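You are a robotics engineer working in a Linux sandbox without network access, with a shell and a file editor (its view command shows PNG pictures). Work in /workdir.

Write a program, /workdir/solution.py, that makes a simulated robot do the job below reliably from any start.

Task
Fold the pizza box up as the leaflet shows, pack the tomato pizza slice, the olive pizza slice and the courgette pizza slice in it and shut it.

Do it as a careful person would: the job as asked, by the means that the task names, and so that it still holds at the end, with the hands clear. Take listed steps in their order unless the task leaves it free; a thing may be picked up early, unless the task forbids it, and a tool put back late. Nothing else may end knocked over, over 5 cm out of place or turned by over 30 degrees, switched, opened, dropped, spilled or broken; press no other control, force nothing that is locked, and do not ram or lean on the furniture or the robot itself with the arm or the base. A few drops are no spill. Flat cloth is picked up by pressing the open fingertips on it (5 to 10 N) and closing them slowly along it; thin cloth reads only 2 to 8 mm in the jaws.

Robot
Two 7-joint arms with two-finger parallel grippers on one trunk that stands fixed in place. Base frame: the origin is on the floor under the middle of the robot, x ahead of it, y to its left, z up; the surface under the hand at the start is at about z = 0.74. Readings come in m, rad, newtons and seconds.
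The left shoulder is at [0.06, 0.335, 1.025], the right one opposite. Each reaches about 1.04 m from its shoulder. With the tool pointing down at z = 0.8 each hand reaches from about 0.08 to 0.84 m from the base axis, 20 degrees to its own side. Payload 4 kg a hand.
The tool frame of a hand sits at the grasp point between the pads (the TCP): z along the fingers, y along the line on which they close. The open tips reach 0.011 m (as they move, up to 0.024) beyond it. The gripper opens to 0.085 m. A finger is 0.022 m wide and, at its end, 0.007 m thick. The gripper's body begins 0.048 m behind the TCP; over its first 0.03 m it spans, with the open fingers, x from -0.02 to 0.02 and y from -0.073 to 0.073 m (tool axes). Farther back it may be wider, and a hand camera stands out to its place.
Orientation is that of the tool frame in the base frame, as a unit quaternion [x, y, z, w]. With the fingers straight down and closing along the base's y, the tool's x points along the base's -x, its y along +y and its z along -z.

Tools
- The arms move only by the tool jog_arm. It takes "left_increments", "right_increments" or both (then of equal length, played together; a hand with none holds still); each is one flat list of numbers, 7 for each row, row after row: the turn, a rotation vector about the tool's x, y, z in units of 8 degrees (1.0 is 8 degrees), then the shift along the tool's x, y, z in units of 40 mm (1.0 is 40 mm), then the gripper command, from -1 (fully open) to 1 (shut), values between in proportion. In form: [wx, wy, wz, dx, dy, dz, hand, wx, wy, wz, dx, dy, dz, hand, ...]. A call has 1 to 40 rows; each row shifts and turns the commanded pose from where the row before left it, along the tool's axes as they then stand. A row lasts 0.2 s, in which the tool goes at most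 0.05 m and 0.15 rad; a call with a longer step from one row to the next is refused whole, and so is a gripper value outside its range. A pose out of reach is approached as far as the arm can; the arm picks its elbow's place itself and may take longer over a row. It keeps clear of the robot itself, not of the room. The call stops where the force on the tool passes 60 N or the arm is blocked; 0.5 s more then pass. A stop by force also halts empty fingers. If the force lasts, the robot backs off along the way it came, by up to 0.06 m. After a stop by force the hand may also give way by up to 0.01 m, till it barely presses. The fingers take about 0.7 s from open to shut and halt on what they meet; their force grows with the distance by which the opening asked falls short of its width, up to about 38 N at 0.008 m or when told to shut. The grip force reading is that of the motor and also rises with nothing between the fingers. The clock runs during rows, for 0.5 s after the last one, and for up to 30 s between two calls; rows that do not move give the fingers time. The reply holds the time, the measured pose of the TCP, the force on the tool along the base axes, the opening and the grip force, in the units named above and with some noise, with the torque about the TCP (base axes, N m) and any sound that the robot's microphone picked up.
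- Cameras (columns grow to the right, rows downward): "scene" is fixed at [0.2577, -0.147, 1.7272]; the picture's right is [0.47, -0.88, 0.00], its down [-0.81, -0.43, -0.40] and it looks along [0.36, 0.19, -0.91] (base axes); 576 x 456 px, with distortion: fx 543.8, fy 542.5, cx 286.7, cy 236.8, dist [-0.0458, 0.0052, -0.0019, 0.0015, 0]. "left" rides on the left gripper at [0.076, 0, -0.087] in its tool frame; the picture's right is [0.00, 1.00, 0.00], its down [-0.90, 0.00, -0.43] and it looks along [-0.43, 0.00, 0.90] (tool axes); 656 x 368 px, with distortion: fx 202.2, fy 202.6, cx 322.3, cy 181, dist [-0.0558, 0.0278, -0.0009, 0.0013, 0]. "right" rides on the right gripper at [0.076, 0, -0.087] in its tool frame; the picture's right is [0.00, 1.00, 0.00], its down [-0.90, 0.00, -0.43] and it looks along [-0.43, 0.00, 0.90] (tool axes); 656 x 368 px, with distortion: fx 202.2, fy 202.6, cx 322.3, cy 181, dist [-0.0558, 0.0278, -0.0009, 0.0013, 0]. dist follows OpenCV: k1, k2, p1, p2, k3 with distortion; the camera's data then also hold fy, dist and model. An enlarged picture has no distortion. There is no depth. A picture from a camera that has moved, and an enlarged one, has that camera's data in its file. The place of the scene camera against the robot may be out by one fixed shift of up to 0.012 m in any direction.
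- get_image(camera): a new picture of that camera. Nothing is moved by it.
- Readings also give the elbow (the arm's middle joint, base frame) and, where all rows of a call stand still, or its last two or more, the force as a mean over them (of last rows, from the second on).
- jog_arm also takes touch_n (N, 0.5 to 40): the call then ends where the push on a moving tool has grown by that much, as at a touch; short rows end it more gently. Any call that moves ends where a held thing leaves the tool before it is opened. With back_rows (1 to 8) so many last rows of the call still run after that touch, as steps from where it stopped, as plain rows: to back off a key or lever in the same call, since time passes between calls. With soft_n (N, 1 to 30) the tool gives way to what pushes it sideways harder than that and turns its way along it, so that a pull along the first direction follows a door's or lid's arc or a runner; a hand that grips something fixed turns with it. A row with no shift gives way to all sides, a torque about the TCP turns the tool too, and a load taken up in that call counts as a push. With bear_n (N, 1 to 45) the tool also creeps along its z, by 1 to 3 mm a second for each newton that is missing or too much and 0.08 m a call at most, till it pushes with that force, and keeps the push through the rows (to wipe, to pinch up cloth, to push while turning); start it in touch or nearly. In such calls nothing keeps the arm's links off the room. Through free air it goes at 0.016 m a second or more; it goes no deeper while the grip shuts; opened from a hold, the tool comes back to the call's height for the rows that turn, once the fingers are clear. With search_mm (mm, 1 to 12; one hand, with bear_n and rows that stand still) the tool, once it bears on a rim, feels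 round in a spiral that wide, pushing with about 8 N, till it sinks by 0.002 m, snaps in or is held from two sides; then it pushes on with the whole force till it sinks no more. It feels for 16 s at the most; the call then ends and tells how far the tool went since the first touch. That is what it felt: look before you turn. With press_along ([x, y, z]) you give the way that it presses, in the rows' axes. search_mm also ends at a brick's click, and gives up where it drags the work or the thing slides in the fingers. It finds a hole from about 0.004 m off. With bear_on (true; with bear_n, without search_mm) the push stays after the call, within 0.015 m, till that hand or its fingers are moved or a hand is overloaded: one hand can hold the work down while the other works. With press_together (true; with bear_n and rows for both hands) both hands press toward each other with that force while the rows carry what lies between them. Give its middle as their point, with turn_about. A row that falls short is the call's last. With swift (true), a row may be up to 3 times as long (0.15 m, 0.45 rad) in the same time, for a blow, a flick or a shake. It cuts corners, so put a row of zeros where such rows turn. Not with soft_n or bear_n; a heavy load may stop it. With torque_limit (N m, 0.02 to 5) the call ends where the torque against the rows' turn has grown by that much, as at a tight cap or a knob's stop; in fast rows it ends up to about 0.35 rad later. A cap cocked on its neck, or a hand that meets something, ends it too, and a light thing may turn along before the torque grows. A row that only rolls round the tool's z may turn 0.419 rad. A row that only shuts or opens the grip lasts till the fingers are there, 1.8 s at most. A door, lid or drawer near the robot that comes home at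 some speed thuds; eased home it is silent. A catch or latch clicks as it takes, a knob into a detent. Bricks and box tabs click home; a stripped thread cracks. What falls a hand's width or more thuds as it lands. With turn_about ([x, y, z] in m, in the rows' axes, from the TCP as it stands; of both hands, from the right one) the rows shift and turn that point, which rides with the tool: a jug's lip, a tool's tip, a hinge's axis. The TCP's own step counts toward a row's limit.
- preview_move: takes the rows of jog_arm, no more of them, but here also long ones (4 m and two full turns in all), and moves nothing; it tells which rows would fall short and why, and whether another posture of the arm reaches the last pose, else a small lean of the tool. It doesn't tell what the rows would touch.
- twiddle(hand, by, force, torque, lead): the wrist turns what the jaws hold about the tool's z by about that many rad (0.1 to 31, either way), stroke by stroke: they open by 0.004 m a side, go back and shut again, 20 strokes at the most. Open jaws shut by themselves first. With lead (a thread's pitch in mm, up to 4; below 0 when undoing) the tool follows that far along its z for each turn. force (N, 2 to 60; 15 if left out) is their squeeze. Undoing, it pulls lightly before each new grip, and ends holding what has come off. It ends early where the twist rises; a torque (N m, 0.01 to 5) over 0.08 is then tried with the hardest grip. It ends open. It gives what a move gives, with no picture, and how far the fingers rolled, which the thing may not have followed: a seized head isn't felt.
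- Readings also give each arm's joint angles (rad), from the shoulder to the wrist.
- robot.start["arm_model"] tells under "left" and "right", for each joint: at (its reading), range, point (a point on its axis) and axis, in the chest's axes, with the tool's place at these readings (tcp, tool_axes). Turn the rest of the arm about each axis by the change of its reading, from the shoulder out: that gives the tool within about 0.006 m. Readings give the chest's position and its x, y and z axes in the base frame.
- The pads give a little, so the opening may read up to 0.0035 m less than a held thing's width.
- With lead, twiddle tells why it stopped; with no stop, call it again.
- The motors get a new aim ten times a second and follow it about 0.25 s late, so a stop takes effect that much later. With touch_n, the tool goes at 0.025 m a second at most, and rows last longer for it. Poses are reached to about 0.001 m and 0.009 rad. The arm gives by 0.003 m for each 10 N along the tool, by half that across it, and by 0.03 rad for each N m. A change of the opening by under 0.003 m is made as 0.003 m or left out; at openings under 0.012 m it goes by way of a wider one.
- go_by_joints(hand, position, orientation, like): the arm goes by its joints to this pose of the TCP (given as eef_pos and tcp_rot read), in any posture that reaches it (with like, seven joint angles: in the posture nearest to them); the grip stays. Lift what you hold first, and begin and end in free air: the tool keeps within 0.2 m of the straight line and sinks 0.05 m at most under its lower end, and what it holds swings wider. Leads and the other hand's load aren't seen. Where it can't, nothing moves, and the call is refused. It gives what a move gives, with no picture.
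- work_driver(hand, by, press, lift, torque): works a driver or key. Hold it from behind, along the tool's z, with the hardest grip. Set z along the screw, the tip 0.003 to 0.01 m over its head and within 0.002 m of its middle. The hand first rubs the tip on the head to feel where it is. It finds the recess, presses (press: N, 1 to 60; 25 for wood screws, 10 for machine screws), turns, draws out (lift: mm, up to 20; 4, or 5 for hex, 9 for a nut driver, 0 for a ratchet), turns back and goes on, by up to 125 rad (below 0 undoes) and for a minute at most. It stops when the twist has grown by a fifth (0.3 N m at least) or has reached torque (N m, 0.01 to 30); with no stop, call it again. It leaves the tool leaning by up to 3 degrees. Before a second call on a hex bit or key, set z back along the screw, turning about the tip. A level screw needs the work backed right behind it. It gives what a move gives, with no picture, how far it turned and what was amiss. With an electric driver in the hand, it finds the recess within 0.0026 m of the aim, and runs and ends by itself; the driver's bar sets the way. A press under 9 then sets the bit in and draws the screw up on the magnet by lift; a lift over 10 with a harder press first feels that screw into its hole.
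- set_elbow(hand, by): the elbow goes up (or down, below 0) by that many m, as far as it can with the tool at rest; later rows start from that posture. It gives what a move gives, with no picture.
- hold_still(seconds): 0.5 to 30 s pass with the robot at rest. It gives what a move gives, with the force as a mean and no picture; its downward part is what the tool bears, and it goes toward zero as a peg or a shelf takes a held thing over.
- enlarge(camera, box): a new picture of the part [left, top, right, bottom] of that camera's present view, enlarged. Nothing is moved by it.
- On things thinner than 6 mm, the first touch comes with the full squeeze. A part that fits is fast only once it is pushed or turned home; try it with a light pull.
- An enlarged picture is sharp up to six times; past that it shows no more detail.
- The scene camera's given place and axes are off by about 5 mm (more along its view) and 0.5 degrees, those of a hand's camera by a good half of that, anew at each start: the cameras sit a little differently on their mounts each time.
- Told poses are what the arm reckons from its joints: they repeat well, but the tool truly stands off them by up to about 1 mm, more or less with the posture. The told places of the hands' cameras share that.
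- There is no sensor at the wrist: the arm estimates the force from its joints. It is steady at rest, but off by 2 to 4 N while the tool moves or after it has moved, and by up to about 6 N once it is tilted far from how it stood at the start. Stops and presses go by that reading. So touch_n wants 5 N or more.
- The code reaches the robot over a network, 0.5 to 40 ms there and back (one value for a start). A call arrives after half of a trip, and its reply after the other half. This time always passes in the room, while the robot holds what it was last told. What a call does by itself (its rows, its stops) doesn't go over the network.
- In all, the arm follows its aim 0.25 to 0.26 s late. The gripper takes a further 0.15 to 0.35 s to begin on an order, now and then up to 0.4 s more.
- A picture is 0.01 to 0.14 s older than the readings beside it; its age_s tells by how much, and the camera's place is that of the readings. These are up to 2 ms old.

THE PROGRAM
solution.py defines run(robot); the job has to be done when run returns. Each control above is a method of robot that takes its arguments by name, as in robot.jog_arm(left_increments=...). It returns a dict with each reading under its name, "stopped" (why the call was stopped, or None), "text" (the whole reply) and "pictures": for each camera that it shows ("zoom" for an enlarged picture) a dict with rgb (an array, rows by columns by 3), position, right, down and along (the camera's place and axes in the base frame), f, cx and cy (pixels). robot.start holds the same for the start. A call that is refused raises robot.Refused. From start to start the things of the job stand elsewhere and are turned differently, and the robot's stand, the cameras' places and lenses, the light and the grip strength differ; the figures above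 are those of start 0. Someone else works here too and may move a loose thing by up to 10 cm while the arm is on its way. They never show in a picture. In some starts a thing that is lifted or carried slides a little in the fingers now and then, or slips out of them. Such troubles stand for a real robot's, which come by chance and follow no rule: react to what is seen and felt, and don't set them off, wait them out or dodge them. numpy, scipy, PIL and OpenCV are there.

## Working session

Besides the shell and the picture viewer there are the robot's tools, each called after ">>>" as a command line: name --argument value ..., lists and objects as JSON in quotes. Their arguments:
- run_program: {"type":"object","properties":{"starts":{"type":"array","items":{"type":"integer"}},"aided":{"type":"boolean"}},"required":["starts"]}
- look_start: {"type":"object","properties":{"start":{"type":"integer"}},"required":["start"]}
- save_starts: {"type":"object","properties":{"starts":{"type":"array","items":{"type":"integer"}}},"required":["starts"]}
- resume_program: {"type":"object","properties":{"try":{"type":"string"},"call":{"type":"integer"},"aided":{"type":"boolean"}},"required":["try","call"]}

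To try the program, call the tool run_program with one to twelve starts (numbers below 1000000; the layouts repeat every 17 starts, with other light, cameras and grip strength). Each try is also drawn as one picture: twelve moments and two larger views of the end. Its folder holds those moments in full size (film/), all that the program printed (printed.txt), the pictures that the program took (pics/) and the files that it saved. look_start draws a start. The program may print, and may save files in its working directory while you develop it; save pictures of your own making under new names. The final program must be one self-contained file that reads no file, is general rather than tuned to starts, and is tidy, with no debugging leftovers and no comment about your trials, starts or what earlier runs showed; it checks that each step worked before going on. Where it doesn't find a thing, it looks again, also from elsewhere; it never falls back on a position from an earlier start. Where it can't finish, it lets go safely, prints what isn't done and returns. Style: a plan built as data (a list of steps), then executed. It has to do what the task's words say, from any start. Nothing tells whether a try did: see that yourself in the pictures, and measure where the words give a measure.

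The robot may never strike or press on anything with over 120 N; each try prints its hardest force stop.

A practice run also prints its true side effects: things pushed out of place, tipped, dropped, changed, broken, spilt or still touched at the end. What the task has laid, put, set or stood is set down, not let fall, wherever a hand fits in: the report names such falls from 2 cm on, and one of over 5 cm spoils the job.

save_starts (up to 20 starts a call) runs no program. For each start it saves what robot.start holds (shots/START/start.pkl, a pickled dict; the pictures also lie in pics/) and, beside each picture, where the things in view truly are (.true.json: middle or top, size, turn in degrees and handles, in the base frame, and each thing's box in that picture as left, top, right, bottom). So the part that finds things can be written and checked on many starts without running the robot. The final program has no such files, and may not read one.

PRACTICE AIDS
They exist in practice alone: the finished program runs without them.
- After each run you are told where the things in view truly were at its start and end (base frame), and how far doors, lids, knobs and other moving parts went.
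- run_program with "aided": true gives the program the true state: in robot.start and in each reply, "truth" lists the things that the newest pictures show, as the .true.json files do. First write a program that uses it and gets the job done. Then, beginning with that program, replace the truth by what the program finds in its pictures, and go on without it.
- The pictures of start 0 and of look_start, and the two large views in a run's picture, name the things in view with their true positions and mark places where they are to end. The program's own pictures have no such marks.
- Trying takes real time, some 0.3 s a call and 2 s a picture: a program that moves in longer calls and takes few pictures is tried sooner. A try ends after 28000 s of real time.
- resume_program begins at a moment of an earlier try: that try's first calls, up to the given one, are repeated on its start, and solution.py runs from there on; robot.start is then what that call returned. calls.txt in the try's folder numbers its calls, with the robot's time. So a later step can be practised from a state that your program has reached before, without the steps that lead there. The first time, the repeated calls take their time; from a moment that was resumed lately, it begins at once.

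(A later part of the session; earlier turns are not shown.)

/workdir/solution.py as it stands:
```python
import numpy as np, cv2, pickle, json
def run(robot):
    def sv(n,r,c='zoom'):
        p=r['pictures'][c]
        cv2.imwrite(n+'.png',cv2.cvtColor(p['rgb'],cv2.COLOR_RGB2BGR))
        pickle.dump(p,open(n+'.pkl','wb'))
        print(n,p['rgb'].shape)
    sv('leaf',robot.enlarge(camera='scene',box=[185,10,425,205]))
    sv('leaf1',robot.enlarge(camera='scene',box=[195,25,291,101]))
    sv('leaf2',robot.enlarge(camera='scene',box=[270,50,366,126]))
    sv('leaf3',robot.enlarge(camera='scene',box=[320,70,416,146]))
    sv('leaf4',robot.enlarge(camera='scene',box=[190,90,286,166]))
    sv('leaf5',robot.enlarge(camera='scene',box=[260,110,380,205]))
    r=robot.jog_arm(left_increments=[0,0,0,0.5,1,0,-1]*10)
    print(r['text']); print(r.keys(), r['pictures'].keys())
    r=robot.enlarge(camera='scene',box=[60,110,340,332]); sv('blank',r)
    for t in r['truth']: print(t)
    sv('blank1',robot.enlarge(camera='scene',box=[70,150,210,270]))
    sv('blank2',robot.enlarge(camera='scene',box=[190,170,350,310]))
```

>>> run_program --starts '[1]' --aided true

```text
start 1: the program ran to its end; ended at 4 s after 10 calls; force stops 0; side effects: none; picture: runs/002_start1/film.png
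truly, at the start (base frame, m): pizza box middle [0.643, 0.27, 0.741], turned 4.0 degrees; tomato pizza slice middle [0.681, -0.099, 0.762], turned -112.0 degrees; pizza box inside top [0.643, 0.272, 0.743], turned 4.0 degrees; olive pizza slice middle [0.751, -0.133, 0.762], turned -118.0 degrees; courgette pizza slice middle [0.821, -0.166, 0.762], turned -119.0 degrees; pizza box left side middle [0.527, 0.262, 0.741], turned to 0.0 degrees (shut 90.0, open 0.0); pizza box left back ear middle [0.519, 0.368, 0.741], turned to 0.0 degrees (shut 90.0, open 0.0); pizza box back wall middle [0.636, 0.377, 0.741], turned to -0.0 degrees (shut 90.0, open 0.0); pizza box left front ear middle [0.535, 0.155, 0.741], turned to -0.0 degrees (shut 90.0, open 0.0); pizza box left lid wing middle [0.522, 0.474, 0.741], turned to 0.0 degrees (shut 90.0, open 0.0); pizza box front wall middle [0.651, 0.163, 0.741], turned to -0.0 degrees (shut 90.0, open 0.0); pizza box lid middle [0.628, 0.479, 0.741], turned to 0.0 degrees (shut 90.0, open 0.0); pizza box wall top middle [0.653, 0.134, 0.741], turned to -0.0 degrees (shut 90.0, open 0.0); pizza box right side middle [0.76, 0.279, 0.741], turned to 0.0 degrees (shut 90.0, open 0.0); pizza box right back ear middle [0.752, 0.385, 0.741], turned to 0.0 degrees (shut 90.0, open 0.0); pizza box inner wall middle [0.655, 0.106, 0.741], turned to -0.0 degrees (shut 90.0, open 0.0)
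truly, at the end (base frame, m): pizza box middle [0.643, 0.27, 0.741], turned 4.0 degrees; tomato pizza slice middle [0.681, -0.099, 0.762], turned -112.0 degrees; pizza box inside top [0.643, 0.272, 0.743], turned 4.0 degrees; olive pizza slice middle [0.751, -0.133, 0.762], turned -118.0 degrees; courgette pizza slice middle [0.821, -0.166, 0.762], turned -119.0 degrees; pizza box left lid wing middle [0.522, 0.474, 0.741], turned to 0.0 degrees (shut 90.0, open 0.0); pizza box lid flap middle [0.621, 0.576, 0.741], turned to 0.0 degrees (shut 90.0, open 0.0); pizza box lid middle [0.628, 0.479, 0.741], turned to 0.0 degrees (shut 90.0, open 0.0)
truly, parts that move: pizza box left side turns from 90 (shut) to 0 (open) degrees: 0 at the start, 0 to 0 on the way, 0 at the end; pizza box left back ear turns from 90 (shut) to 0 (open) degrees: 0 at the start, 0 to 0 on the way, 0 at the end; pizza box back wall turns from 90 (shut) to 0 (open) degrees: -0 at the start, -0 to -0 on the way, -0 at the end; pizza box left front ear turns from 90 (shut) to 0 (open) degrees: -0 at the start, -0 to -0 on the way, -0 at the end; pizza box left lid wing turns from 90 (shut) to 0 (open) degrees: 0 at the start, 0 to 0 on the way, 0 at the end; pizza box front wall turns from 90 (shut) to 0 (open) degrees: -0 at the start, -0 to -0 on the way, -0 at the end; pizza box lid turns from 90 (shut) to 0 (open) degrees: 0 at the start, 0 to 0 on the way, 0 at the end; pizza box wall top turns from 90 (shut) to 0 (open) degrees: -0 at the start, -0 to -0 on the way, -0 at the end
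001, 1.0, 0.0, 0.0]
left_ft_force: [-0.6, 1.7, -1.5]
left_ft_torque: [-0.5, -0.07, -0.11]
left_opening: 0.0852
left_finger_force: 0.1
left_joint angles: [-1.51, 1.278, -2.035, 1.45, 1.304, 2.049, 3.065]
left_elbow: [0.0701, 0.7311, 1.1521]
right_eef_pos: [0.4346, -0.6199, 0.986]
right_tcp_rot: [-0.001, 1.0, 0.0, 0.0]
right_ft_force: [0.8, 0.2, 2.0]
right_ft_torque: [0.04, 0.06, 0.04]
right_opening: 0.0852
right_finger_force: 0.1
right_joint angles: [-0.559, 0.438, 0.155, 1.494, -0.07, 1.215, -2.416]
right_elbow: [0.209, -0.43, 1.4052]
left joints allow a turn about the tool's z of: [0.0, -6.283]
chest position: [-0.0001, 0.0001, 1.0246]
chest axes: [[1.0, 0.0, 0.0], [0.0, 1.0, 0.0], [0.0, 0.0, 1.0]]
dict_keys(['stopped', 'text', 'clock', 'left_eef_pos', 'left_tcp_rot', 'left_ft_force', 'left_ft_torque', 'left_opening', 'left_finger_force', 'left_joint angles', 'left_elbow', 'right_eef_pos', 'right_tcp_rot', 'right_ft_force', 'right_ft_torque', 'right_opening', 'right_finger_force', 'right_joint angles', 'right_elbow', "left joints allow a turn about the tool's z of", 'chest position', 'chest axes', 'truth', 'pictures']) dict_keys([])
blank (454, 576, 3)
{'name': 'pizza box', 'centre': [0.643, 0.27, 0.741], 'size': [0.183, 0.163, 0.003], 'yaw': 4.0, 'tilt': 0, 'foot_top_z': [0.74, 0.743]}
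{'name': 'tomato pizza slice', 'centre': [0.681, -0.099, 0.762], 'size': [0.1, 0.042, 0.02], 'yaw': -112.0, 'tilt': 0, 'foot_top_z': [0.752, 0.772]}
{'name': 'pizza box inside', 'top': [0.643, 0.272, 0.743], 'size': [0.156, 0.126], 'yaw': 4.0}
{'name': 'olive pizza slice', 'centre': [0.751, -0.133, 0.762], 'size': [0.1, 0.042, 0.02], 'yaw': -118.0, 'tilt': 0, 'foot_top_z': [0.752, 0.772]}
{'name': 'courgette pizza slice', 'centre': [0.821, -0.166, 0.762], 'size': [0.1, 0.042, 0.02], 'yaw': -119.0, 'tilt': 0, 'foot_top_z': [0.752, 0.772]}
{'name': 'pizza box left lid wing', 'centre': [0.522, 0.474, 0.741], 'handles': [[0.505, 0.485, 0.741]], 'moves': 'turns', 'axis': [-0.07, 1.0, 0.0], 'pivot': [0.541, 0.473, 0.741], 'now': 0.0, 'shut_open': [90.0, 0.0]}
{'name': 'pizza box lid flap', 'centre': [0.621, 0.576, 0.741], 'handles': [[0.62, 0.59, 0.741]], 'moves': 'turns', 'axis': [1.0, 0.07, 0.0], 'pivot': [0.623, 0.555, 0.741], 'now': 0.0, 'shut_open': [90.0, 0.0]}
{'name': 'pizza box lid', 'centre': [0.628, 0.479, 0.741], 'moves': 'turns', 'axis': [1.0, 0.07, 0.0], 'pivot': [0.634, 0.403, 0.741], 'now': 0.0, 'shut_open': [90.0, 0.0]}
blank1 (454, 576, 3)
blank2 (454, 576, 3)
```

```bash
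cd /workdir; ls runs/* ; cd runs/002_start1; python3 -c "
import cv2,numpy as np,glob
def L(n):
    f=glob.glob('**/'+n+'.png',recursive=True)[0]
    return cv2.resize(cv2.imread(f),(576,456))
cv2.imwrite('/tmp/a.png',np.vstack([np.hstack([L('leaf'),L('leaf1'),L('leaf2')]),np.hstack([L('leaf3'),L('leaf4'),L('leaf5')])]))
cv2.imwrite('/tmp/b.png',np.hstack([L('blank'),L('blank1'),L('blank2')]))
"
```

```text
blank.pkl
blank.png
blank1.pkl
blank1.png
blank2.pkl
blank2.png
calls.txt
film
film.png
leaf.pkl
leaf.png
leaf1.pkl
leaf1.png
leaf2.pkl
leaf2.png
leaf3.pkl
leaf3.png
leaf4.pkl
leaf4.png
leaf5.pkl
leaf5.png
pics
printed.txt
solution.py
```

View /tmp/a.png

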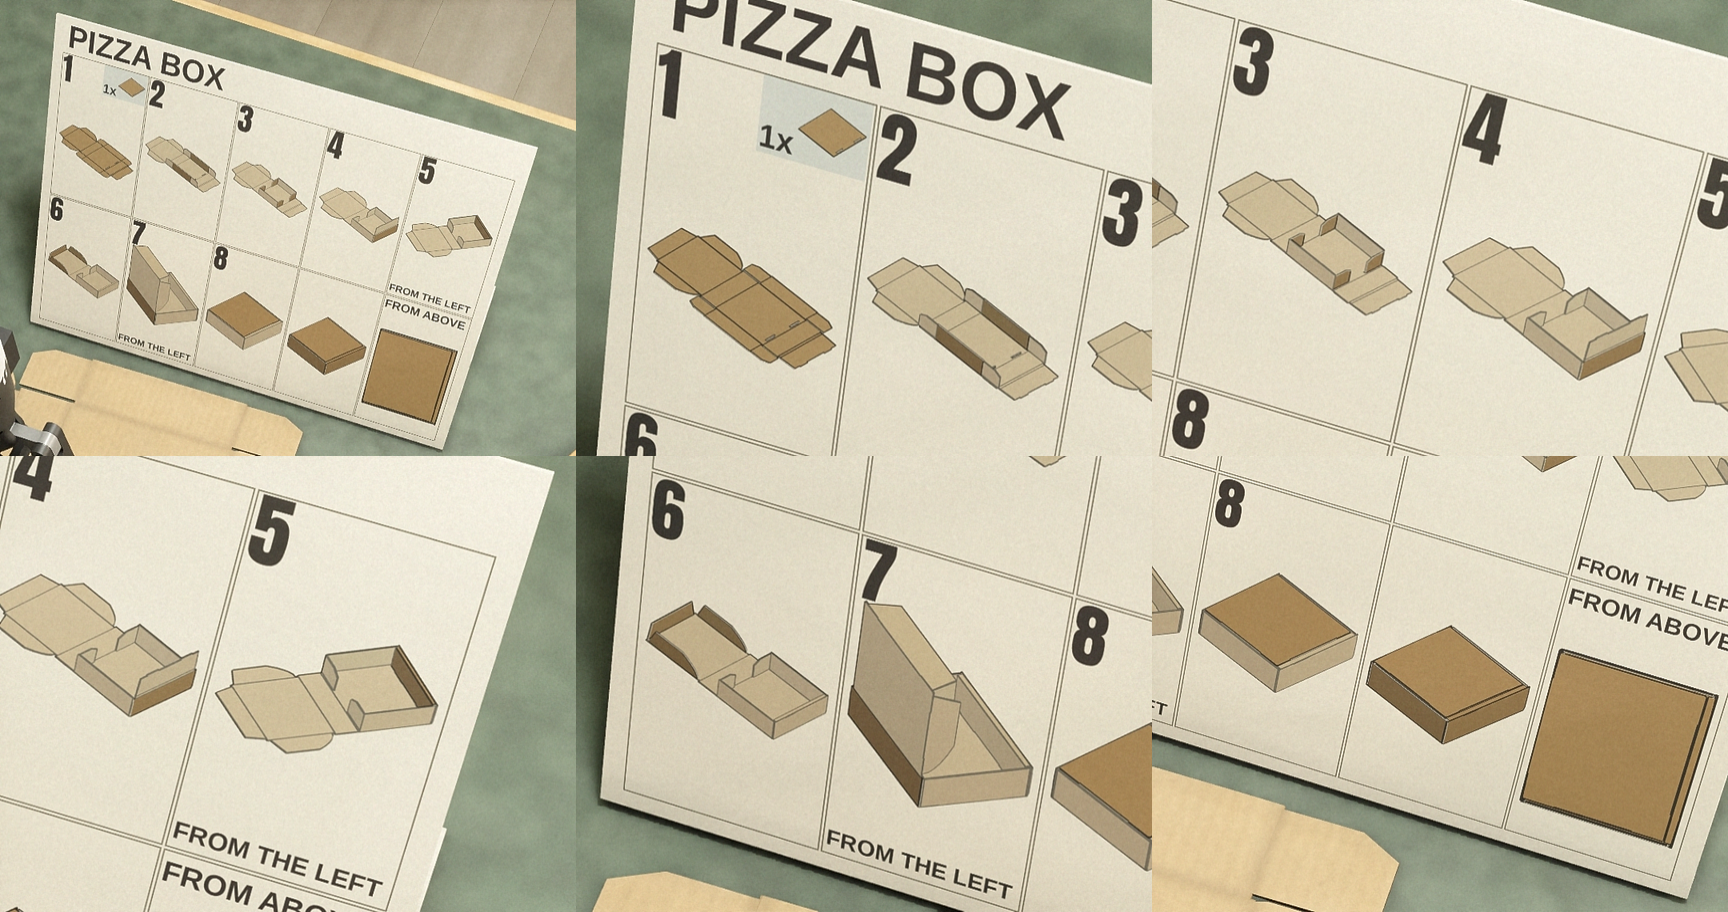

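View /tmp/b.png

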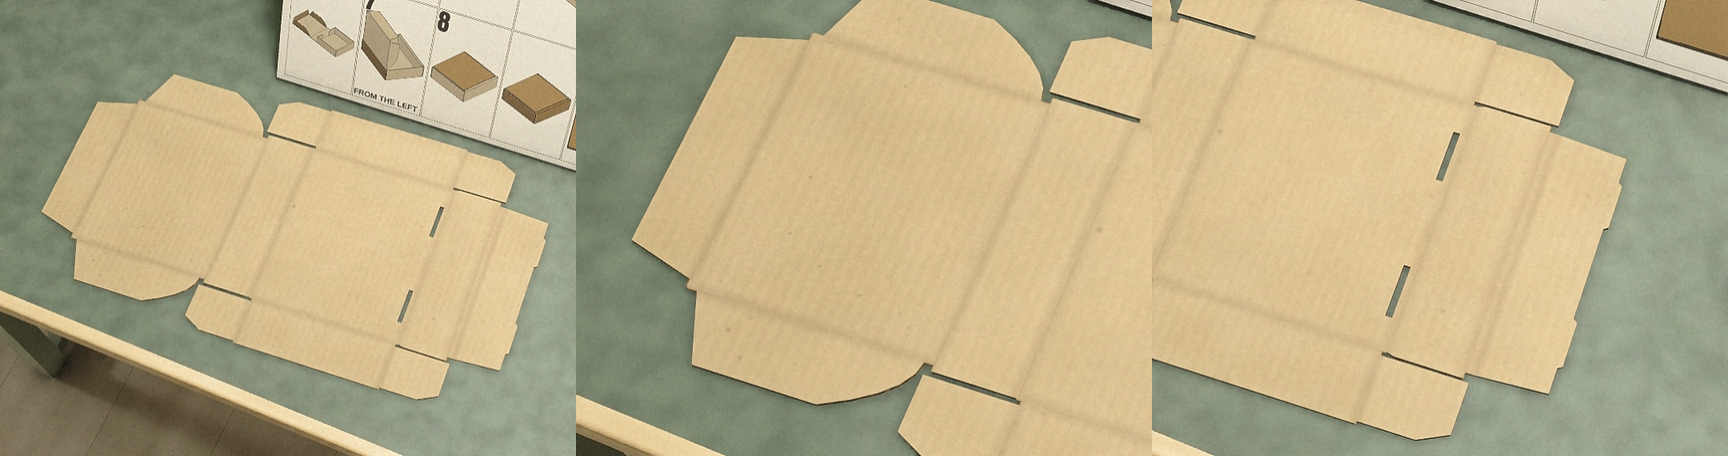

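```bash
cd /workdir; mkdir -p dev
cat > /tmp/g.py <<'E'
import json,pickle,numpy as np,cv2,collections
acc=collections.defaultdict(list)
for i in range(17):
    T={}
    for c in ['scene','left','right']:
        for t in json.load(open(f'shots/{i}/pics/000_{c}.true.json'))['things']: T[t['name']]=t
    c=np.array(T['pizza box']['centre'])
    far=[k for k in ['pizza box lid flap','pizza box lid','pizza box back wall'] if k in T]
    near=[k for k in ['pizza box inner wall','pizza box front wall','pizza box'] if k in T]
    if not far: continue
    d=np.array(T[far[0]]['centre'])-T[near[0]]['centre']
    yaw=np.arctan2(-d[0],d[1])
    if i==1: Y1=yaw;C1=c
    R=np.array([[np.cos(yaw),-np.sin(yaw),0],[np.sin(yaw),np.cos(yaw),0],[0,0,1]])
    for k,t in T.items():
        if 'pivot' in t:
            acc[k].append(np.r_[R.T@(t['centre']-c),R.T@(t['pivot']-c),R.T@t['axis']/1000, R.T@(t['handles'][0]-c) if 'handles' in t else [0,0,0]])
np.set_printoptions(precision=1,suppress=True,linewidth=200)
for k,v in acc.items(): print(k.ljust(28),len(v),np.mean(v,0)*1000)
R=np.array([[np.cos(Y1),-np.sin(Y1),0],[np.sin(Y1),np.cos(Y1),0],[0,0,1]])
S=3
ys=np.arange(350,-210,-1/S);xs=np.arange(160,-160,-1/S)
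Yg,Xg=np.meshgrid(ys,xs)
P=np.stack([Xg,Yg,Xg*0+2],-1)/1000@R.T+C1
out=None
for n in ['blank','blank1','blank2']:
    p=pickle.load(open(f'runs/002_start1/{n}.pkl','rb'))
    D=P-p['position']
    u=p['f']*(D@p['right'])/(D@p['along'])+p['cx'];v=p.get('fy',p['f'])*(D@p['down'])/(D@p['along'])+p['cy']
    o=cv2.remap(p['rgb'],u.astype('f4'),v.astype('f4'),cv2.INTER_CUBIC)
    m=(u>2)&(v>2)&(u<573)&(v<450)
    if out is None: out=o
    else: out[m]=o[m]
out=cv2.cvtColor(out,cv2.COLOR_RGB2BGR)
cv2.imwrite('dev/ortho_raw.png',out)
for y in range(-200,351,20):
    u=int((350-y)*S); cv2.line(out,(u,0),(u,12),(0,0,0)); cv2.putText(out,str(y),(u-12,25),0,0.4,(0,0,255))
    for x in range(-160,161,20): cv2.circle(out,(u,int((160-x)*S)),1,(255,0,0),-1)
for x in range(-140,161,20): cv2.putText(out,str(x),(0,int((160-x)*S)+4),0,0.4,(0,0,255))
cv2.imwrite('/tmp/a.png',out)
E
python3 /tmp/g.py
```

```text
pizza box left side          17 [-117.2    0.2    0.   -91.4    0.2    0.    -0.     1.     0.     0.     0.     0. ]
pizza box left back ear      17 [-116.9  106.9    0.  -117.7   78.4    0.     1.     0.     0.  -106.7  128.8    0. ]
pizza box back wall          17 [  0.1 107.3   0.    0.1  81.6   0.    1.    0.    0.    0.    0.    0. ]
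pizza box left front ear     14 [-117.  -107.3    0.  -117.7  -78.     0.    -1.    -0.     0.  -106.8 -130.1    0. ]
pizza box front wall         17 [  -0.1 -107.3    0.    -0.   -81.5    0.    -1.    -0.     0.     0.     0.     0. ]
pizza box left lid wing      12 [-106.5  212.7    0.   -86.9  209.4    0.    -0.     1.     0.  -121.9  224.7    0. ]
pizza box inner wall         11 [  -0.  -164.5    0.    -0.1 -139.3    0.    -1.    -0.     0.    -0.2 -181.7    0. ]
pizza box lid                12 [ -0.  209.4   0.   -0.  132.6   0.    1.    0.    0.    0.    0.    0. ]
pizza box right side         17 [117.1  -0.    0.   91.5   0.1   0.    0.   -1.    0.    0.    0.    0. ]
pizza box wall top           15 [  -0.1 -136.     0.     0.  -132.6    0.    -1.    -0.     0.     0.     0.     0. ]
pizza box right back ear     13 [117.  106.8   0.  117.7  78.1   0.    1.    0.    0.  112.9 128.8   0. ]
pizza box right lid wing     3 [107.1 212.8   0.   87.1 209.2   0.   -0.   -1.    0.  122.4 224.2   0. ]
pizza box right front ear    8 [ 117.  -107.4    0.   117.6  -78.2    0.    -1.     0.     0.   112.5 -130.2    0. ]
```

View /tmp/a.png

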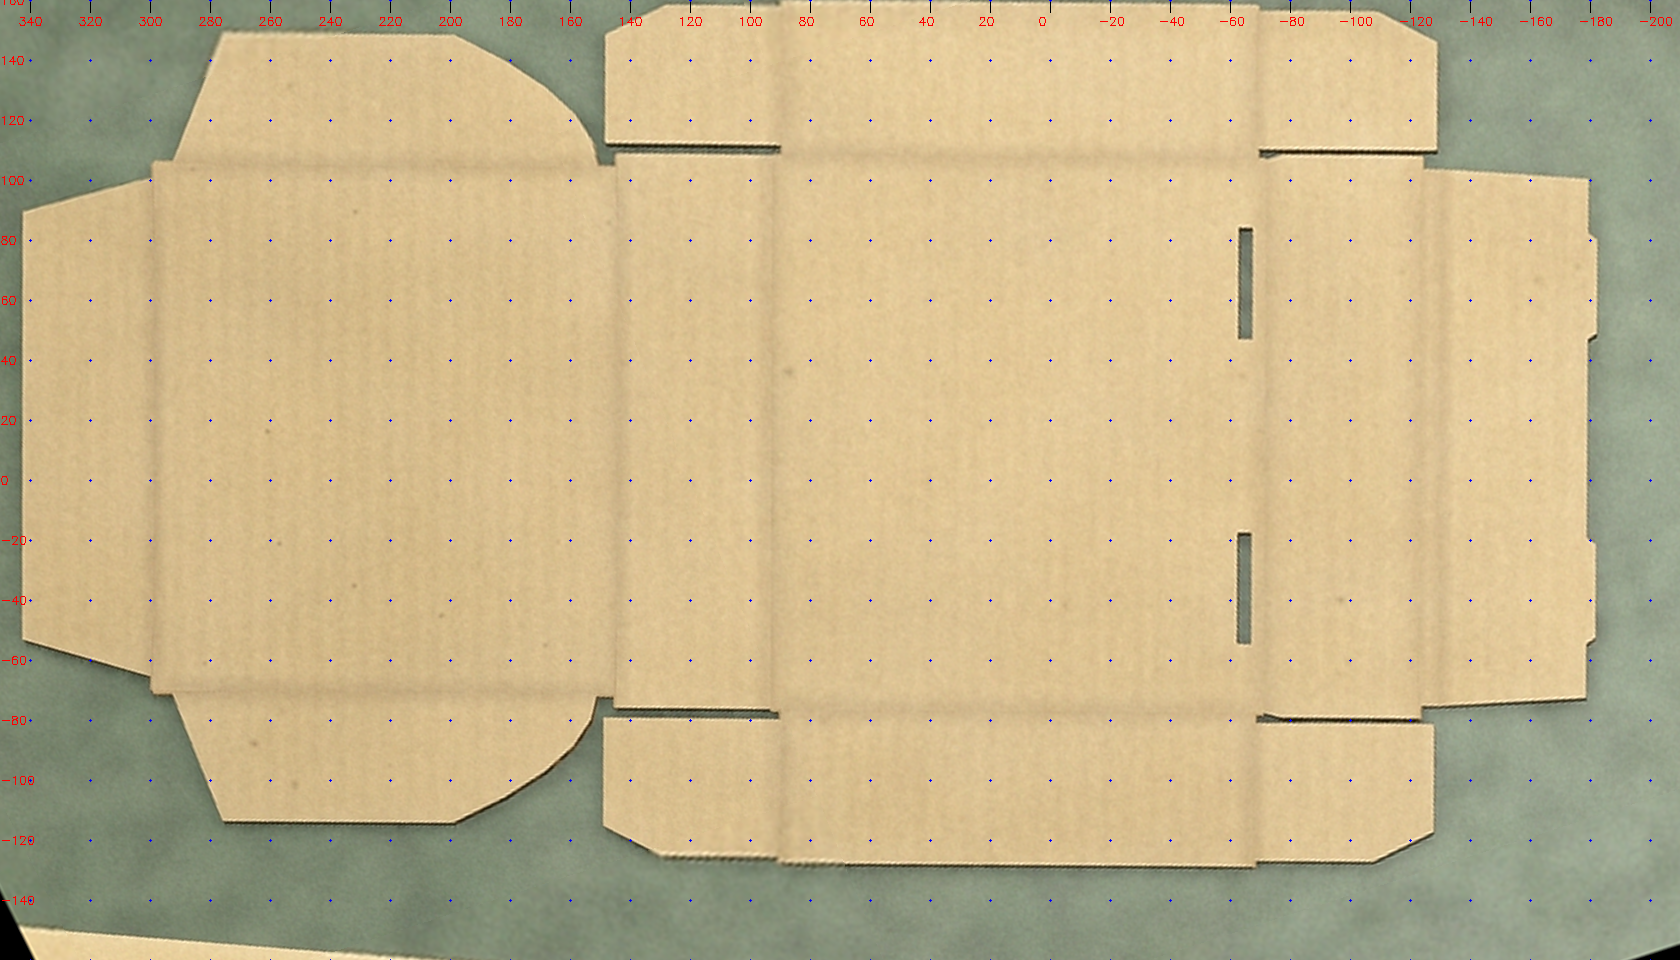

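```bash
cd /workdir
pip list 2>/dev/null | head -60; which gcc g++ cc
cat > dev/lib0.py <<'E'
import numpy as np, cv2, pickle
from scipy.spatial.transform import Rotation as Rot, Slerp
np.set_printoptions(precision=1,suppress=True,linewidth=200)
def rz(a): return Rot.from_euler('z',a,degrees=True).as_matrix()
def rx(a): return Rot.from_euler('x',a,degrees=True).as_matrix()
def ry(a): return Rot.from_euler('y',a,degrees=True).as_matrix()
DOWN=np.diag([-1.,1,-1])
class W:
    def __init__(s,robot):
        s.r=robot; s.last=robot.start; s.T={}; s.n=0
        s.upd(robot.start)
        s.cmd={h:s.meas(h) for h in('left','right')}
        s.g={h:(85 if s.last[h+'_opening']>0.084 else 0 if s.last[h+'_opening']<0.002 else s.last[h+'_opening']*1000) for h in('left','right')}
    def upd(s,r):
        if 'left_eef_pos' in r: s.last=r
        s.now={}
        for t in r.get('truth',[]): s.T[t['name']]=t; s.now[t['name']]=t
    def meas(s,h): return np.array(s.last[h+'_eef_pos'])*1000,Rot.from_quat(s.last[h+'_tcp_rot']).as_matrix()
    def frame(s):
        b=s.T['pizza box']; s.C=np.array(b['centre'])*1000; s.C[2]=740; s.B=rz(b['yaw'])
    def rows(s,h,way,step,rstep):
        p,R=s.cmd[h]; g=s.g[h]; out=[]
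        for w in way:
            p1=s.C+s.B@np.array(w[0],float); R1=s.B@w[1]; g=w[2] if len(w)>2 else g
            rv=Rot.from_matrix(R.T@R1).as_rotvec()
            n=int(max(1,np.ceil(np.linalg.norm(p1-p)/step),np.ceil(np.linalg.norm(rv)/rstep)))
            d=(p1-p)/n
            for i in range(n):
                out.append(list(np.degrees(rv/n)/8)+list(R.T@d/40)+[1-2*g/85]); R=R@Rot.from_rotvec(rv/n).as_matrix(); p=p+d
        s.cmd[h]=(p,R); s.g[h]=g
        return out
    def go(s,left=None,right=None,step=35,rstep=0.14,tag='',still=0,**kw):
        rows={h:s.rows(h,w,step,rstep) for h,w in(('left',left),('right',right)) if w}
        n=max(map(len,rows.values()))+still
        for h in rows: rows[h]+=[[0]*6+[rows[h][-1][6]]]*(n-len(rows[h]))
        for i in range(0,n,40):
            r=s.r.jog_arm(**{h+'_increments':[float(x) for row in rows[h][i:i+40] for x in row] for h in rows},**kw); s.upd(r)
            if r['stopped']: break
        s.show(tag,rows)
        return r
    def show(s,tag,hands=('left','right')):
        r=s.last; o=f"[{tag}] t={r['clock']:.1f} "
        for h in hands:
            p,R=s.meas(h)
            o+=f"{h[0]}:{s.B.T@(p-s.C)} e{s.B.T@(p-s.cmd[h][0])} r{np.degrees(Rot.from_matrix(R.T@s.cmd[h][1]).magnitude()):.1f} F{s.B.T@r[h+'_ft_force']} o{r[h+'_opening']*1000:.1f}/{r[h+'_finger_force']} "
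        if r['stopped']: o+=' STOP '+str(r['stopped'])
        for k in r:
            if not any(x in k for x in('left','right','chest','truth','pictures','text','clock','stopped','arm_model')): o+=f' {k}={r[k]}'
        print(o); s.ang()
    def ang(s):
        b=s.now.get('pizza box')
        print('     ',(b['centre'],b['yaw'],b['tilt']) if b else '',' '.join(''.join(w[0] for w in k.split()[2:])+f"={t['now']:.0f}" for k,t in sorted(s.now.items()) if 'now' in t and abs(t['now'])>0.4))
    def pic(s,cam,name,at=None,size=400):
        if at is None: r=s.r.get_image(camera=cam); p=r['pictures'][cam]
        else:
            if not hasattr(s,'sc'): s.sc=s.r.get_image(camera='scene')['pictures']['scene']
            c=s.sc; D=(s.C+s.B@np.array(at,float))/1000-c['position']; z=D@c['along']
            u=c['f']*(D@c['right'])/z+c['cx']; v=c['f']*(D@c['down'])/z+c['cy']; w=c['f']*size/2000/z
            r=s.r.enlarge(camera='scene',box=[int(max(0,u-w)),int(max(0,v-w*.79)),int(min(576,u+w)),int(min(456,v+w*.79))]); p=r['pictures']['zoom']
        s.upd(r); s.n+=1
        cv2.imwrite(f'p{s.n:02d}_{name}.png',cv2.cvtColor(p['rgb'],cv2.COLOR_RGB2BGR))
        pickle.dump((p,{k:v for k,v in s.last.items() if k!='pictures'},s.T),open(f'p{s.n:02d}_{name}.pkl','wb'))
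def tip(p,R,g=0,ext=24):
    return (np.array(p,float)-R[:,2]*ext,R,g)
E
cat > dev/e1.py <<'E'
def run(robot):
    w=W(robot); w.frame()
    RH=rx(-40)@rz(-90)@DOWN   # leaning to +y
    RP=DOWN
    RP=rz(90)@DOWN
    print(RH,RP)
    w.go(left=[tip([30,10,100],RH)],tag='L above')
    w.go(right=[tip([-160,0,150],RP)],tag='R above')
    w.pic('scene','a',[0,0,100],700)
    w.go(left=[tip([30,10,20],RH)],right=[tip([-160,0,12],RP)],tag='low')
    r=w.go(right=[tip([-160,0,-5],RP)],step=1,touch_n=6,tag='touch')
    print(r['text'])
    w.cmd['right']=w.meas('right')
    w.go(right=[tip([-160,0,5],RP)],tag='up',still=2)
    for z in (2,1,0,-1,-2,-3,-3,-3,5):
        w.go(right=[tip([-160,0,z],RP)],tag=f'z{z}',still=2)
    for z in (12,10,8,6,4,4):
        w.go(left=[tip([30,10,z],RH)],tag=f'z{z}',still=2)
    w.pic('scene','b',[-50,0,50],400)
    w.pic('scene','c',[-160,0,50],180)
    w.pic('left','l');w.pic('right','r')
E
cat > dev/mk.sh <<'E'
cd /workdir; cat dev/lib0.py dev/$1.py > solution.py
E
cat > dev/m.py <<'E'
import sys,glob,cv2,numpy as np,os
d=sorted(glob.glob('/workdir/runs/*'))[-1] if sys.argv[1]=='-' else glob.glob(f'/workdir/runs/{sys.argv[1]}*')[0]
fs=[f for pat in (sys.argv[2:] or ['p*.png']) for f in sorted(glob.glob(d+'/'+pat))]
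N=int(os.environ.get('N',3)); Wd=int(os.environ.get('W',500)); H=int(Wd*.79)
ims=[]
for f in fs:
    i=cv2.imread(f); k=min(Wd/i.shape[1],H/i.shape[0]); i=cv2.resize(i,None,fx=k,fy=k,interpolation=cv2.INTER_AREA); o=np.zeros((H,Wd,3),'u1'); o[:i.shape[0],:i.shape[1]]=i[:H,:Wd]
    cv2.putText(o,os.path.basename(f)[:-4],(4,14),0,0.5,(0,0,255),1); ims.append(o)
while len(ims)%N: ims.append(ims[0]*0)
cv2.imwrite('/tmp/a.png',np.vstack([np.hstack(ims[i:i+N]) for i in range(0,len(ims),N)]))
E
sh dev/mk.sh e1
```

```text
which: no gcc in (/usr/local/sbin:/usr/local/bin:/usr/sbin:/usr/bin:/sbin:/bin)
which: no g++ in (/usr/local/sbin:/usr/local/bin:/usr/sbin:/usr/bin:/sbin:/bin)
which: no cc in (/usr/local/sbin:/usr/local/bin:/usr/sbin:/usr/bin:/sbin:/bin)
```

>>> run_program --starts '[11]' --aided true

```text
start 11: the program ran to its end; ended at 31 s after 26 calls; force stops 0; side effects: none; picture: runs/003_start11/film.png
truly, at the start (base frame, m): pizza box middle [0.589, 0.226, 0.741], turned 0.0 degrees; tomato pizza slice middle [0.524, -0.095, 0.762], turned -154.0 degrees; pizza box inside top [0.589, 0.227, 0.743], turned 0.0 degrees; olive pizza slice middle [0.555, -0.167, 0.762], turned -160.0 degrees; courgette pizza slice middle [0.585, -0.239, 0.762], turned -160.0 degrees; pizza board middle [0.555, -0.167, 0.746], turned -157.0 degrees; pizza box back wall middle [0.589, 0.333, 0.741], turned to -0.0 degrees (shut 90.0, open 0.0); pizza box left back ear middle [0.472, 0.332, 0.741], turned to 0.0 degrees (shut 90.0, open 0.0); pizza box left side middle [0.472, 0.225, 0.741], turned to 0.0 degrees (shut 90.0, open 0.0); pizza box lid middle [0.588, 0.435, 0.741], turned to 0.0 degrees (shut 90.0, open 0.0); pizza box left lid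 wing middle [0.482, 0.438, 0.741], turned to 0.0 degrees (shut 90.0, open 0.0); pizza box right back ear middle [0.706, 0.333, 0.741], turned to 0.0 degrees (shut 90.0, open 0.0); pizza box right side middle [0.706, 0.226, 0.741], turned to 0.0 degrees (shut 90.0, open 0.0); pizza box right lid wing middle [0.695, 0.439, 0.741], turned to 0.0 degrees (shut 90.0, open 0.0); pizza box front wall middle [0.59, 0.118, 0.741], turned to -0.0 degrees (shut 90.0, open 0.0); pizza box left front ear middle [0.473, 0.118, 0.741], turned to -0.0 degrees (shut 90.0, open 0.0)
truly, at the end (base frame, m): pizza box middle [0.589, 0.226, 0.741], turned 0.0 degrees; tomato pizza slice middle [0.524, -0.095, 0.762], turned -154.0 degrees; pizza box inside top [0.589, 0.227, 0.743], turned 0.0 degrees; olive pizza slice middle [0.555, -0.167, 0.762], turned -160.0 degrees; courgette pizza slice middle [0.585, -0.239, 0.762], turned -160.0 degrees; pizza box left side middle [0.472, 0.225, 0.741], turned to 0.0 degrees (shut 90.0, open 0.0); pizza box left front ear middle [0.473, 0.118, 0.741], turned to -0.0 degrees (shut 90.0, open 0.0); pizza box back wall middle [0.589, 0.333, 0.741], turned to -0.0 degrees (shut 90.0, open 0.0); pizza box left back ear middle [0.472, 0.332, 0.741], turned to 0.0 degrees (shut 90.0, open 0.0); pizza box lid middle [0.588, 0.435, 0.741], turned to 0.0 degrees (shut 90.0, open 0.0); pizza box right back ear middle [0.706, 0.333, 0.741], turned to 0.0 degrees (shut 90.0, open 0.0); pizza box front wall middle [0.59, 0.118, 0.741], turned to -0.0 degrees (shut 90.0, open 0.0); pizza box right side middle [0.706, 0.226, 0.741], turned to 0.0 degrees (shut 90.0, open 0.0); pizza box left lid wing middle [0.482, 0.438, 0.741], turned to 0.0 degrees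 (shut 90.0, open 0.0); pizza box wall top middle [0.59, 0.089, 0.741], turned to -0.0 degrees (shut 90.0, open 0.0); pizza box inner wall middle [0.59, 0.061, 0.741], turned to -0.0 degrees (shut 90.0, open 0.0)
truly, parts that move: pizza box back wall turns from 90 (shut) to 0 (open) degrees: -0 at the start, -0 to -0 on the way, -0 at the end; pizza box left back ear turns from 90 (shut) to 0 (open) degrees: 0 at the start, 0 to 0 on the way, 0 at the end; pizza box left side turns from 90 (shut) to 0 (open) degrees: 0 at the start, 0 to 0 on the way, 0 at the end; pizza box lid turns from 90 (shut) to 0 (open) degrees: 0 at the start, 0 to 0 on the way, 0 at the end; pizza box left lid wing turns from 90 (shut) to 0 (open) degrees: 0 at the start, 0 to 0 on the way, 0 at the end; pizza box right back ear turns from 90 (shut) to 0 (open) degrees: 0 at the start, 0 to 0 on the way, 0 at the end; pizza box right side turns from 90 (shut) to 0 (open) degrees: 0 at the start, 0 to 0 on the way, 0 at the end; pizza box right lid wing turns from 90 (shut) to 0 (open) degrees: 0 at the start, 0 to 0 on the way, 0 at the end
cp_rot: [-0.643, 0.766, -0.001, -0.001]
right_ft_force: [0.1, 2.0, -1.8]
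right_ft_torque: [-0.28, -0.13, 0.1]
right_opening: 0.0
right_finger_force: 17.0
right_joint angles: [0.513, 1.466, -1.616, 1.03, 1.504, 1.665, 2.99]
right_elbow: [0.43, -0.1349, 1.0748]
right joints allow a turn about the tool's z of: [6.109, 0.0]
chest position: [0.0001, 0.0001, 1.0247]
chest axes: [[1.0, 0.0, 0.0], [0.0, 1.0, 0.0], [0.0, 0.0, 1.0]]
[up] t=12.4 r:[-154.2  -33.3   50. ] e[  5.8 -33.3  21. ] r7.0 F[-0.8  1.4  1. ] o0.0/17.0 
      ([0.589, 0.226, 0.741], 0.0, 0) 
[z2] t=13.5 r:[-154.4  -32.9   46.8] e[  5.6 -32.9  20.8] r7.0 F[1.7 1.3 0.5] o0.0/17.7 
      ([0.589, 0.226, 0.741], 0.0, 0) 
[z1] t=14.6 r:[-154.3  -33.    45.6] e[  5.7 -33.   20.6] r7.0 F[ 1.   1.2 -1.4] o0.0/16.8 
      ([0.589, 0.226, 0.741], 0.0, 0) 
[z0] t=15.7 r:[-154.6  -32.9   44.7] e[  5.4 -32.9  20.7] r7.0 F[1.  1.2 1.2] o0.0/17.4 
      ([0.589, 0.226, 0.741], 0.0, 0) 
[z-1] t=16.8 r:[-154.5  -33.    43.5] e[  5.5 -33.   20.5] r7.0 F[ 1.1  3.  -1.4] o0.0/17.4 
      ([0.589, 0.226, 0.741], 0.0, 0) 
[z-2] t=17.9 r:[-154.6  -33.1   42.6] e[  5.4 -33.1  20.6] r7.0 F[-0.5  1.5 -0.9] o0.0/17.5 
      ([0.589, 0.226, 0.741], 0.0, 0) 
[z-3] t=19.0 r:[-154.6  -33.1   41.5] e[  5.4 -33.1  20.5] r7.0 F[ 0.   1.7 -0.7] o0.0/17.0 
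      ([0.589, 0.226, 0.741], 0.0, 0) 
[z-3] t=20.1 r:[-154.6  -33.1   41.5] e[  5.4 -33.1  20.5] r7.0 F[ 0.1  1.7 -0.7] o0.0/16.9 
      ([0.589, 0.226, 0.741], 0.0, 0) 
[z-3] t=21.2 r:[-154.6  -33.1   41.5] e[  5.4 -33.1  20.5] r7.0 F[ 0.1  1.7 -0.8] o0.0/16.9 
      ([0.589, 0.226, 0.741], 0.0, 0) 
[z5] t=22.3 r:[-154.4  -33.3   50.1] e[  5.6 -33.3  21.1] r7.0 F[-0.9  3.  -0.5] o0.0/17.4 
      ([0.589, 0.226, 0.741], 0.0, 0) 
[z12] t=23.4 l:[-25.1  64.   98. ] e[-55.1  38.6  67.6] r41.1 F[ 0.5 -0.5  0.9] o0.0/11.7 
      ([0.589, 0.226, 0.741], 0.0, 0) 
[z10] t=24.5 l:[-26.2  63.7  95.9] e[-56.2  38.3  67.5] r41.1 F[0.1 0.3 0.9] o0.0/11.9 
      ([0.589, 0.226, 0.741], 0.0, 0) 
[z8] t=25.6 l:[-26.7  64.4  94.1] e[-56.7  39.   67.7] r41.1 F[-0.6  0.5  0.8] o0.0/12.4 
      ([0.589, 0.226, 0.741], 0.0, 0) 
[z6] t=27.5 l:[-27.6  64.9  91.6] e[-57.6  39.5  67.2] r41.5 F[1.  0.6 1. ] o0.0/12.4 
      ([0.589, 0.226, 0.741], 0.0, 0) 
[z4] t=29.3 l:[-26.7  64.   91.4] e[-56.7  38.6  69. ] r41.5 F[0.5 1.6 1.3] o0.0/11.7 
      ([0.589, 0.226, 0.741], 0.0, 0) 
[z4] t=30.6 l:[-27.   63.6  91.4] e[-57.   38.2  69. ] r41.5 F[0.3 0.3 0.8] o0.0/12.0 
      ([0.589, 0.226, 0.741], 0.0, 0)
```

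```bash
cd /workdir; head -48 runs/003_start11/printed.txt | cut -c1-420; head -5 runs/003_start11/calls.txt | cut -c1-300; python3 dev/m.py -
```

```text
[[-0.   1.   0. ]
 [ 0.8  0.  -0.6]
 [-0.6 -0.  -0.8]] [[-0. -1.  0.]
 [-1.  0.  0.]
 [ 0.  0. -1.]]
[L above] t=2.8 l:[ -3.6  52.9 168.4] e[-33.6  27.5  50. ] r41.0 F[ 0.7  1.4 -0.4] o0.0/12.0 
      ([0.589, 0.226, 0.741], 0.0, 0) 
[R above] t=6.5 r:[-152.7  -49.5  180.7] e[  7.3 -49.5   6.7] r10.0 F[0.8 0.  0.5] o0.0/17.2 
      ([0.589, 0.226, 0.741], 0.0, 0) 
[low] t=7.6 l:[-22.9  63.4 105. ] e[-52.9  38.   66.6] r41.0 F[0.5 1.7 0. ] o0.0/12.2 r:[-152.   -49.5   77.7] e[  8.  -49.5  41.7] r10.0 F[-0.8  1.4 -0.1] o0.0/17.3 
      ([0.589, 0.226, 0.741], 0.0, 0) 
[touch] t=11.7 r:[-152.6  -49.6   61.1] e[  7.4 -49.6  42.1] r10.0 F[ 0.1  2.  -1.8] o0.0/17.0 
      ([0.589, 0.226, 0.741], 0.0, 0) 
clock: 11.7
left_eef_pos: [0.5664, 0.2891, 0.8455]
left_tcp_rot: [0.415, 0.884, -0.151, 0.151]
left_ft_force: [0.7, 1.6, 0.2]
left_ft_torque: [-0.29, 0.03, 0.09]
left_opening: 0.0
left_finger_force: 12.5
left_joint angles: [-0.702, 1.789, -2.176, 1.719, 1.595, 1.778, 3.065]
left_elbow: [0.3649, 0.607, 0.9392]
right_eef_pos: [0.4364, 0.1764, 0.8011]
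right_tcp_rot: [-0.643, 0.766, -0.001, -0.001]
right_ft_force: [0.1, 2.0, -1.8]
right_ft_torque: [-0.28, -0.13, 0.1]
right_opening: 0.0
right_finger_force: 17.0
right_joint angles: [0.513, 1.466, -1.616, 1.03, 1.504, 1.665, 2.99]
right_elbow: [0.43, -0.1349, 1.0748]
right joints allow a turn about the tool's z of: [6.109, 0.0]
chest position: [0.0001, 0.0001, 1.0247]
chest axes: [[1.0, 0.0, 0.0], [0.0, 1.0, 0.0], [0.0, 0.0, 1.0]]
[up] t=12.4 r:[-154.2  -33.3   50. ] e[  5.8 -33.3  21. ] r7.0 F[-0.8  1.4  1. ] o0.0/17.0 
      ([0.589, 0.226, 0.741], 0.0, 0) 
[z2] t=13.5 r:[-154.4  -32.9   46.8] e[  5.6 -32.9  20.8] r7.0 F[1.7 1.3 0.5] o0.0/17.7 
      ([0.589, 0.226, 0.741], 0.0, 0) 
[z1] t=14.6 r:[-154.3  -33.    45.6] e[  5.7 -33.   20.6] r7.0 F[ 1.   1.2 -1.4] o0.0/16.8 
      ([0.589, 0.226, 0.741], 0.0, 0) 
[z0] t=15.7 r:[-154.6  -32.9   44.7] e[  5.4 -32.9  20.7] r7.0 F[1.  1.2 1.2] o0.0/17.4 
      ([0.589, 0.226, 0.741], 0.0, 0) 
[z-1] t=16.8 r:[-154.5  -33.    43.5] e[  5.5 -33.   20.5] r7.0 F[ 1.1  3.  -1.4] o0.0/17.4 
      ([0.589, 0.226, 0.741], 0.0, 0) 
[z-2] t=17.9 r:[-154.6  -33.1   42.6] e[  5.4 -33.1  20.6] r7.0 F[-0.5  1.5 -0.9] o0.0/17.5 
      ([0.589, 0.226, 0.741], 0.0, 0) 
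[z-3] t=19.0 r:[-154.6  -33.1   41.5] e[  5.4 -33.1  20.5] r7.0 F[ 0.   1.7 -0.7] o0.0/17.0 
      ([0.589, 0.226, 0.741], 0.0, 0) 
[z-3] t=20.1 r:[-154.6  -33.1   41.5] e[  5.4 -33.1  20.5] r7.0 F[ 0.1  1.7 -0.7] o0.0/16.9 
1 2.8 s jog_arm
2 6.5 s jog_arm
3 6.5 s get_image
4 6.5 s enlarge
5 7.6 s jog_arm
```

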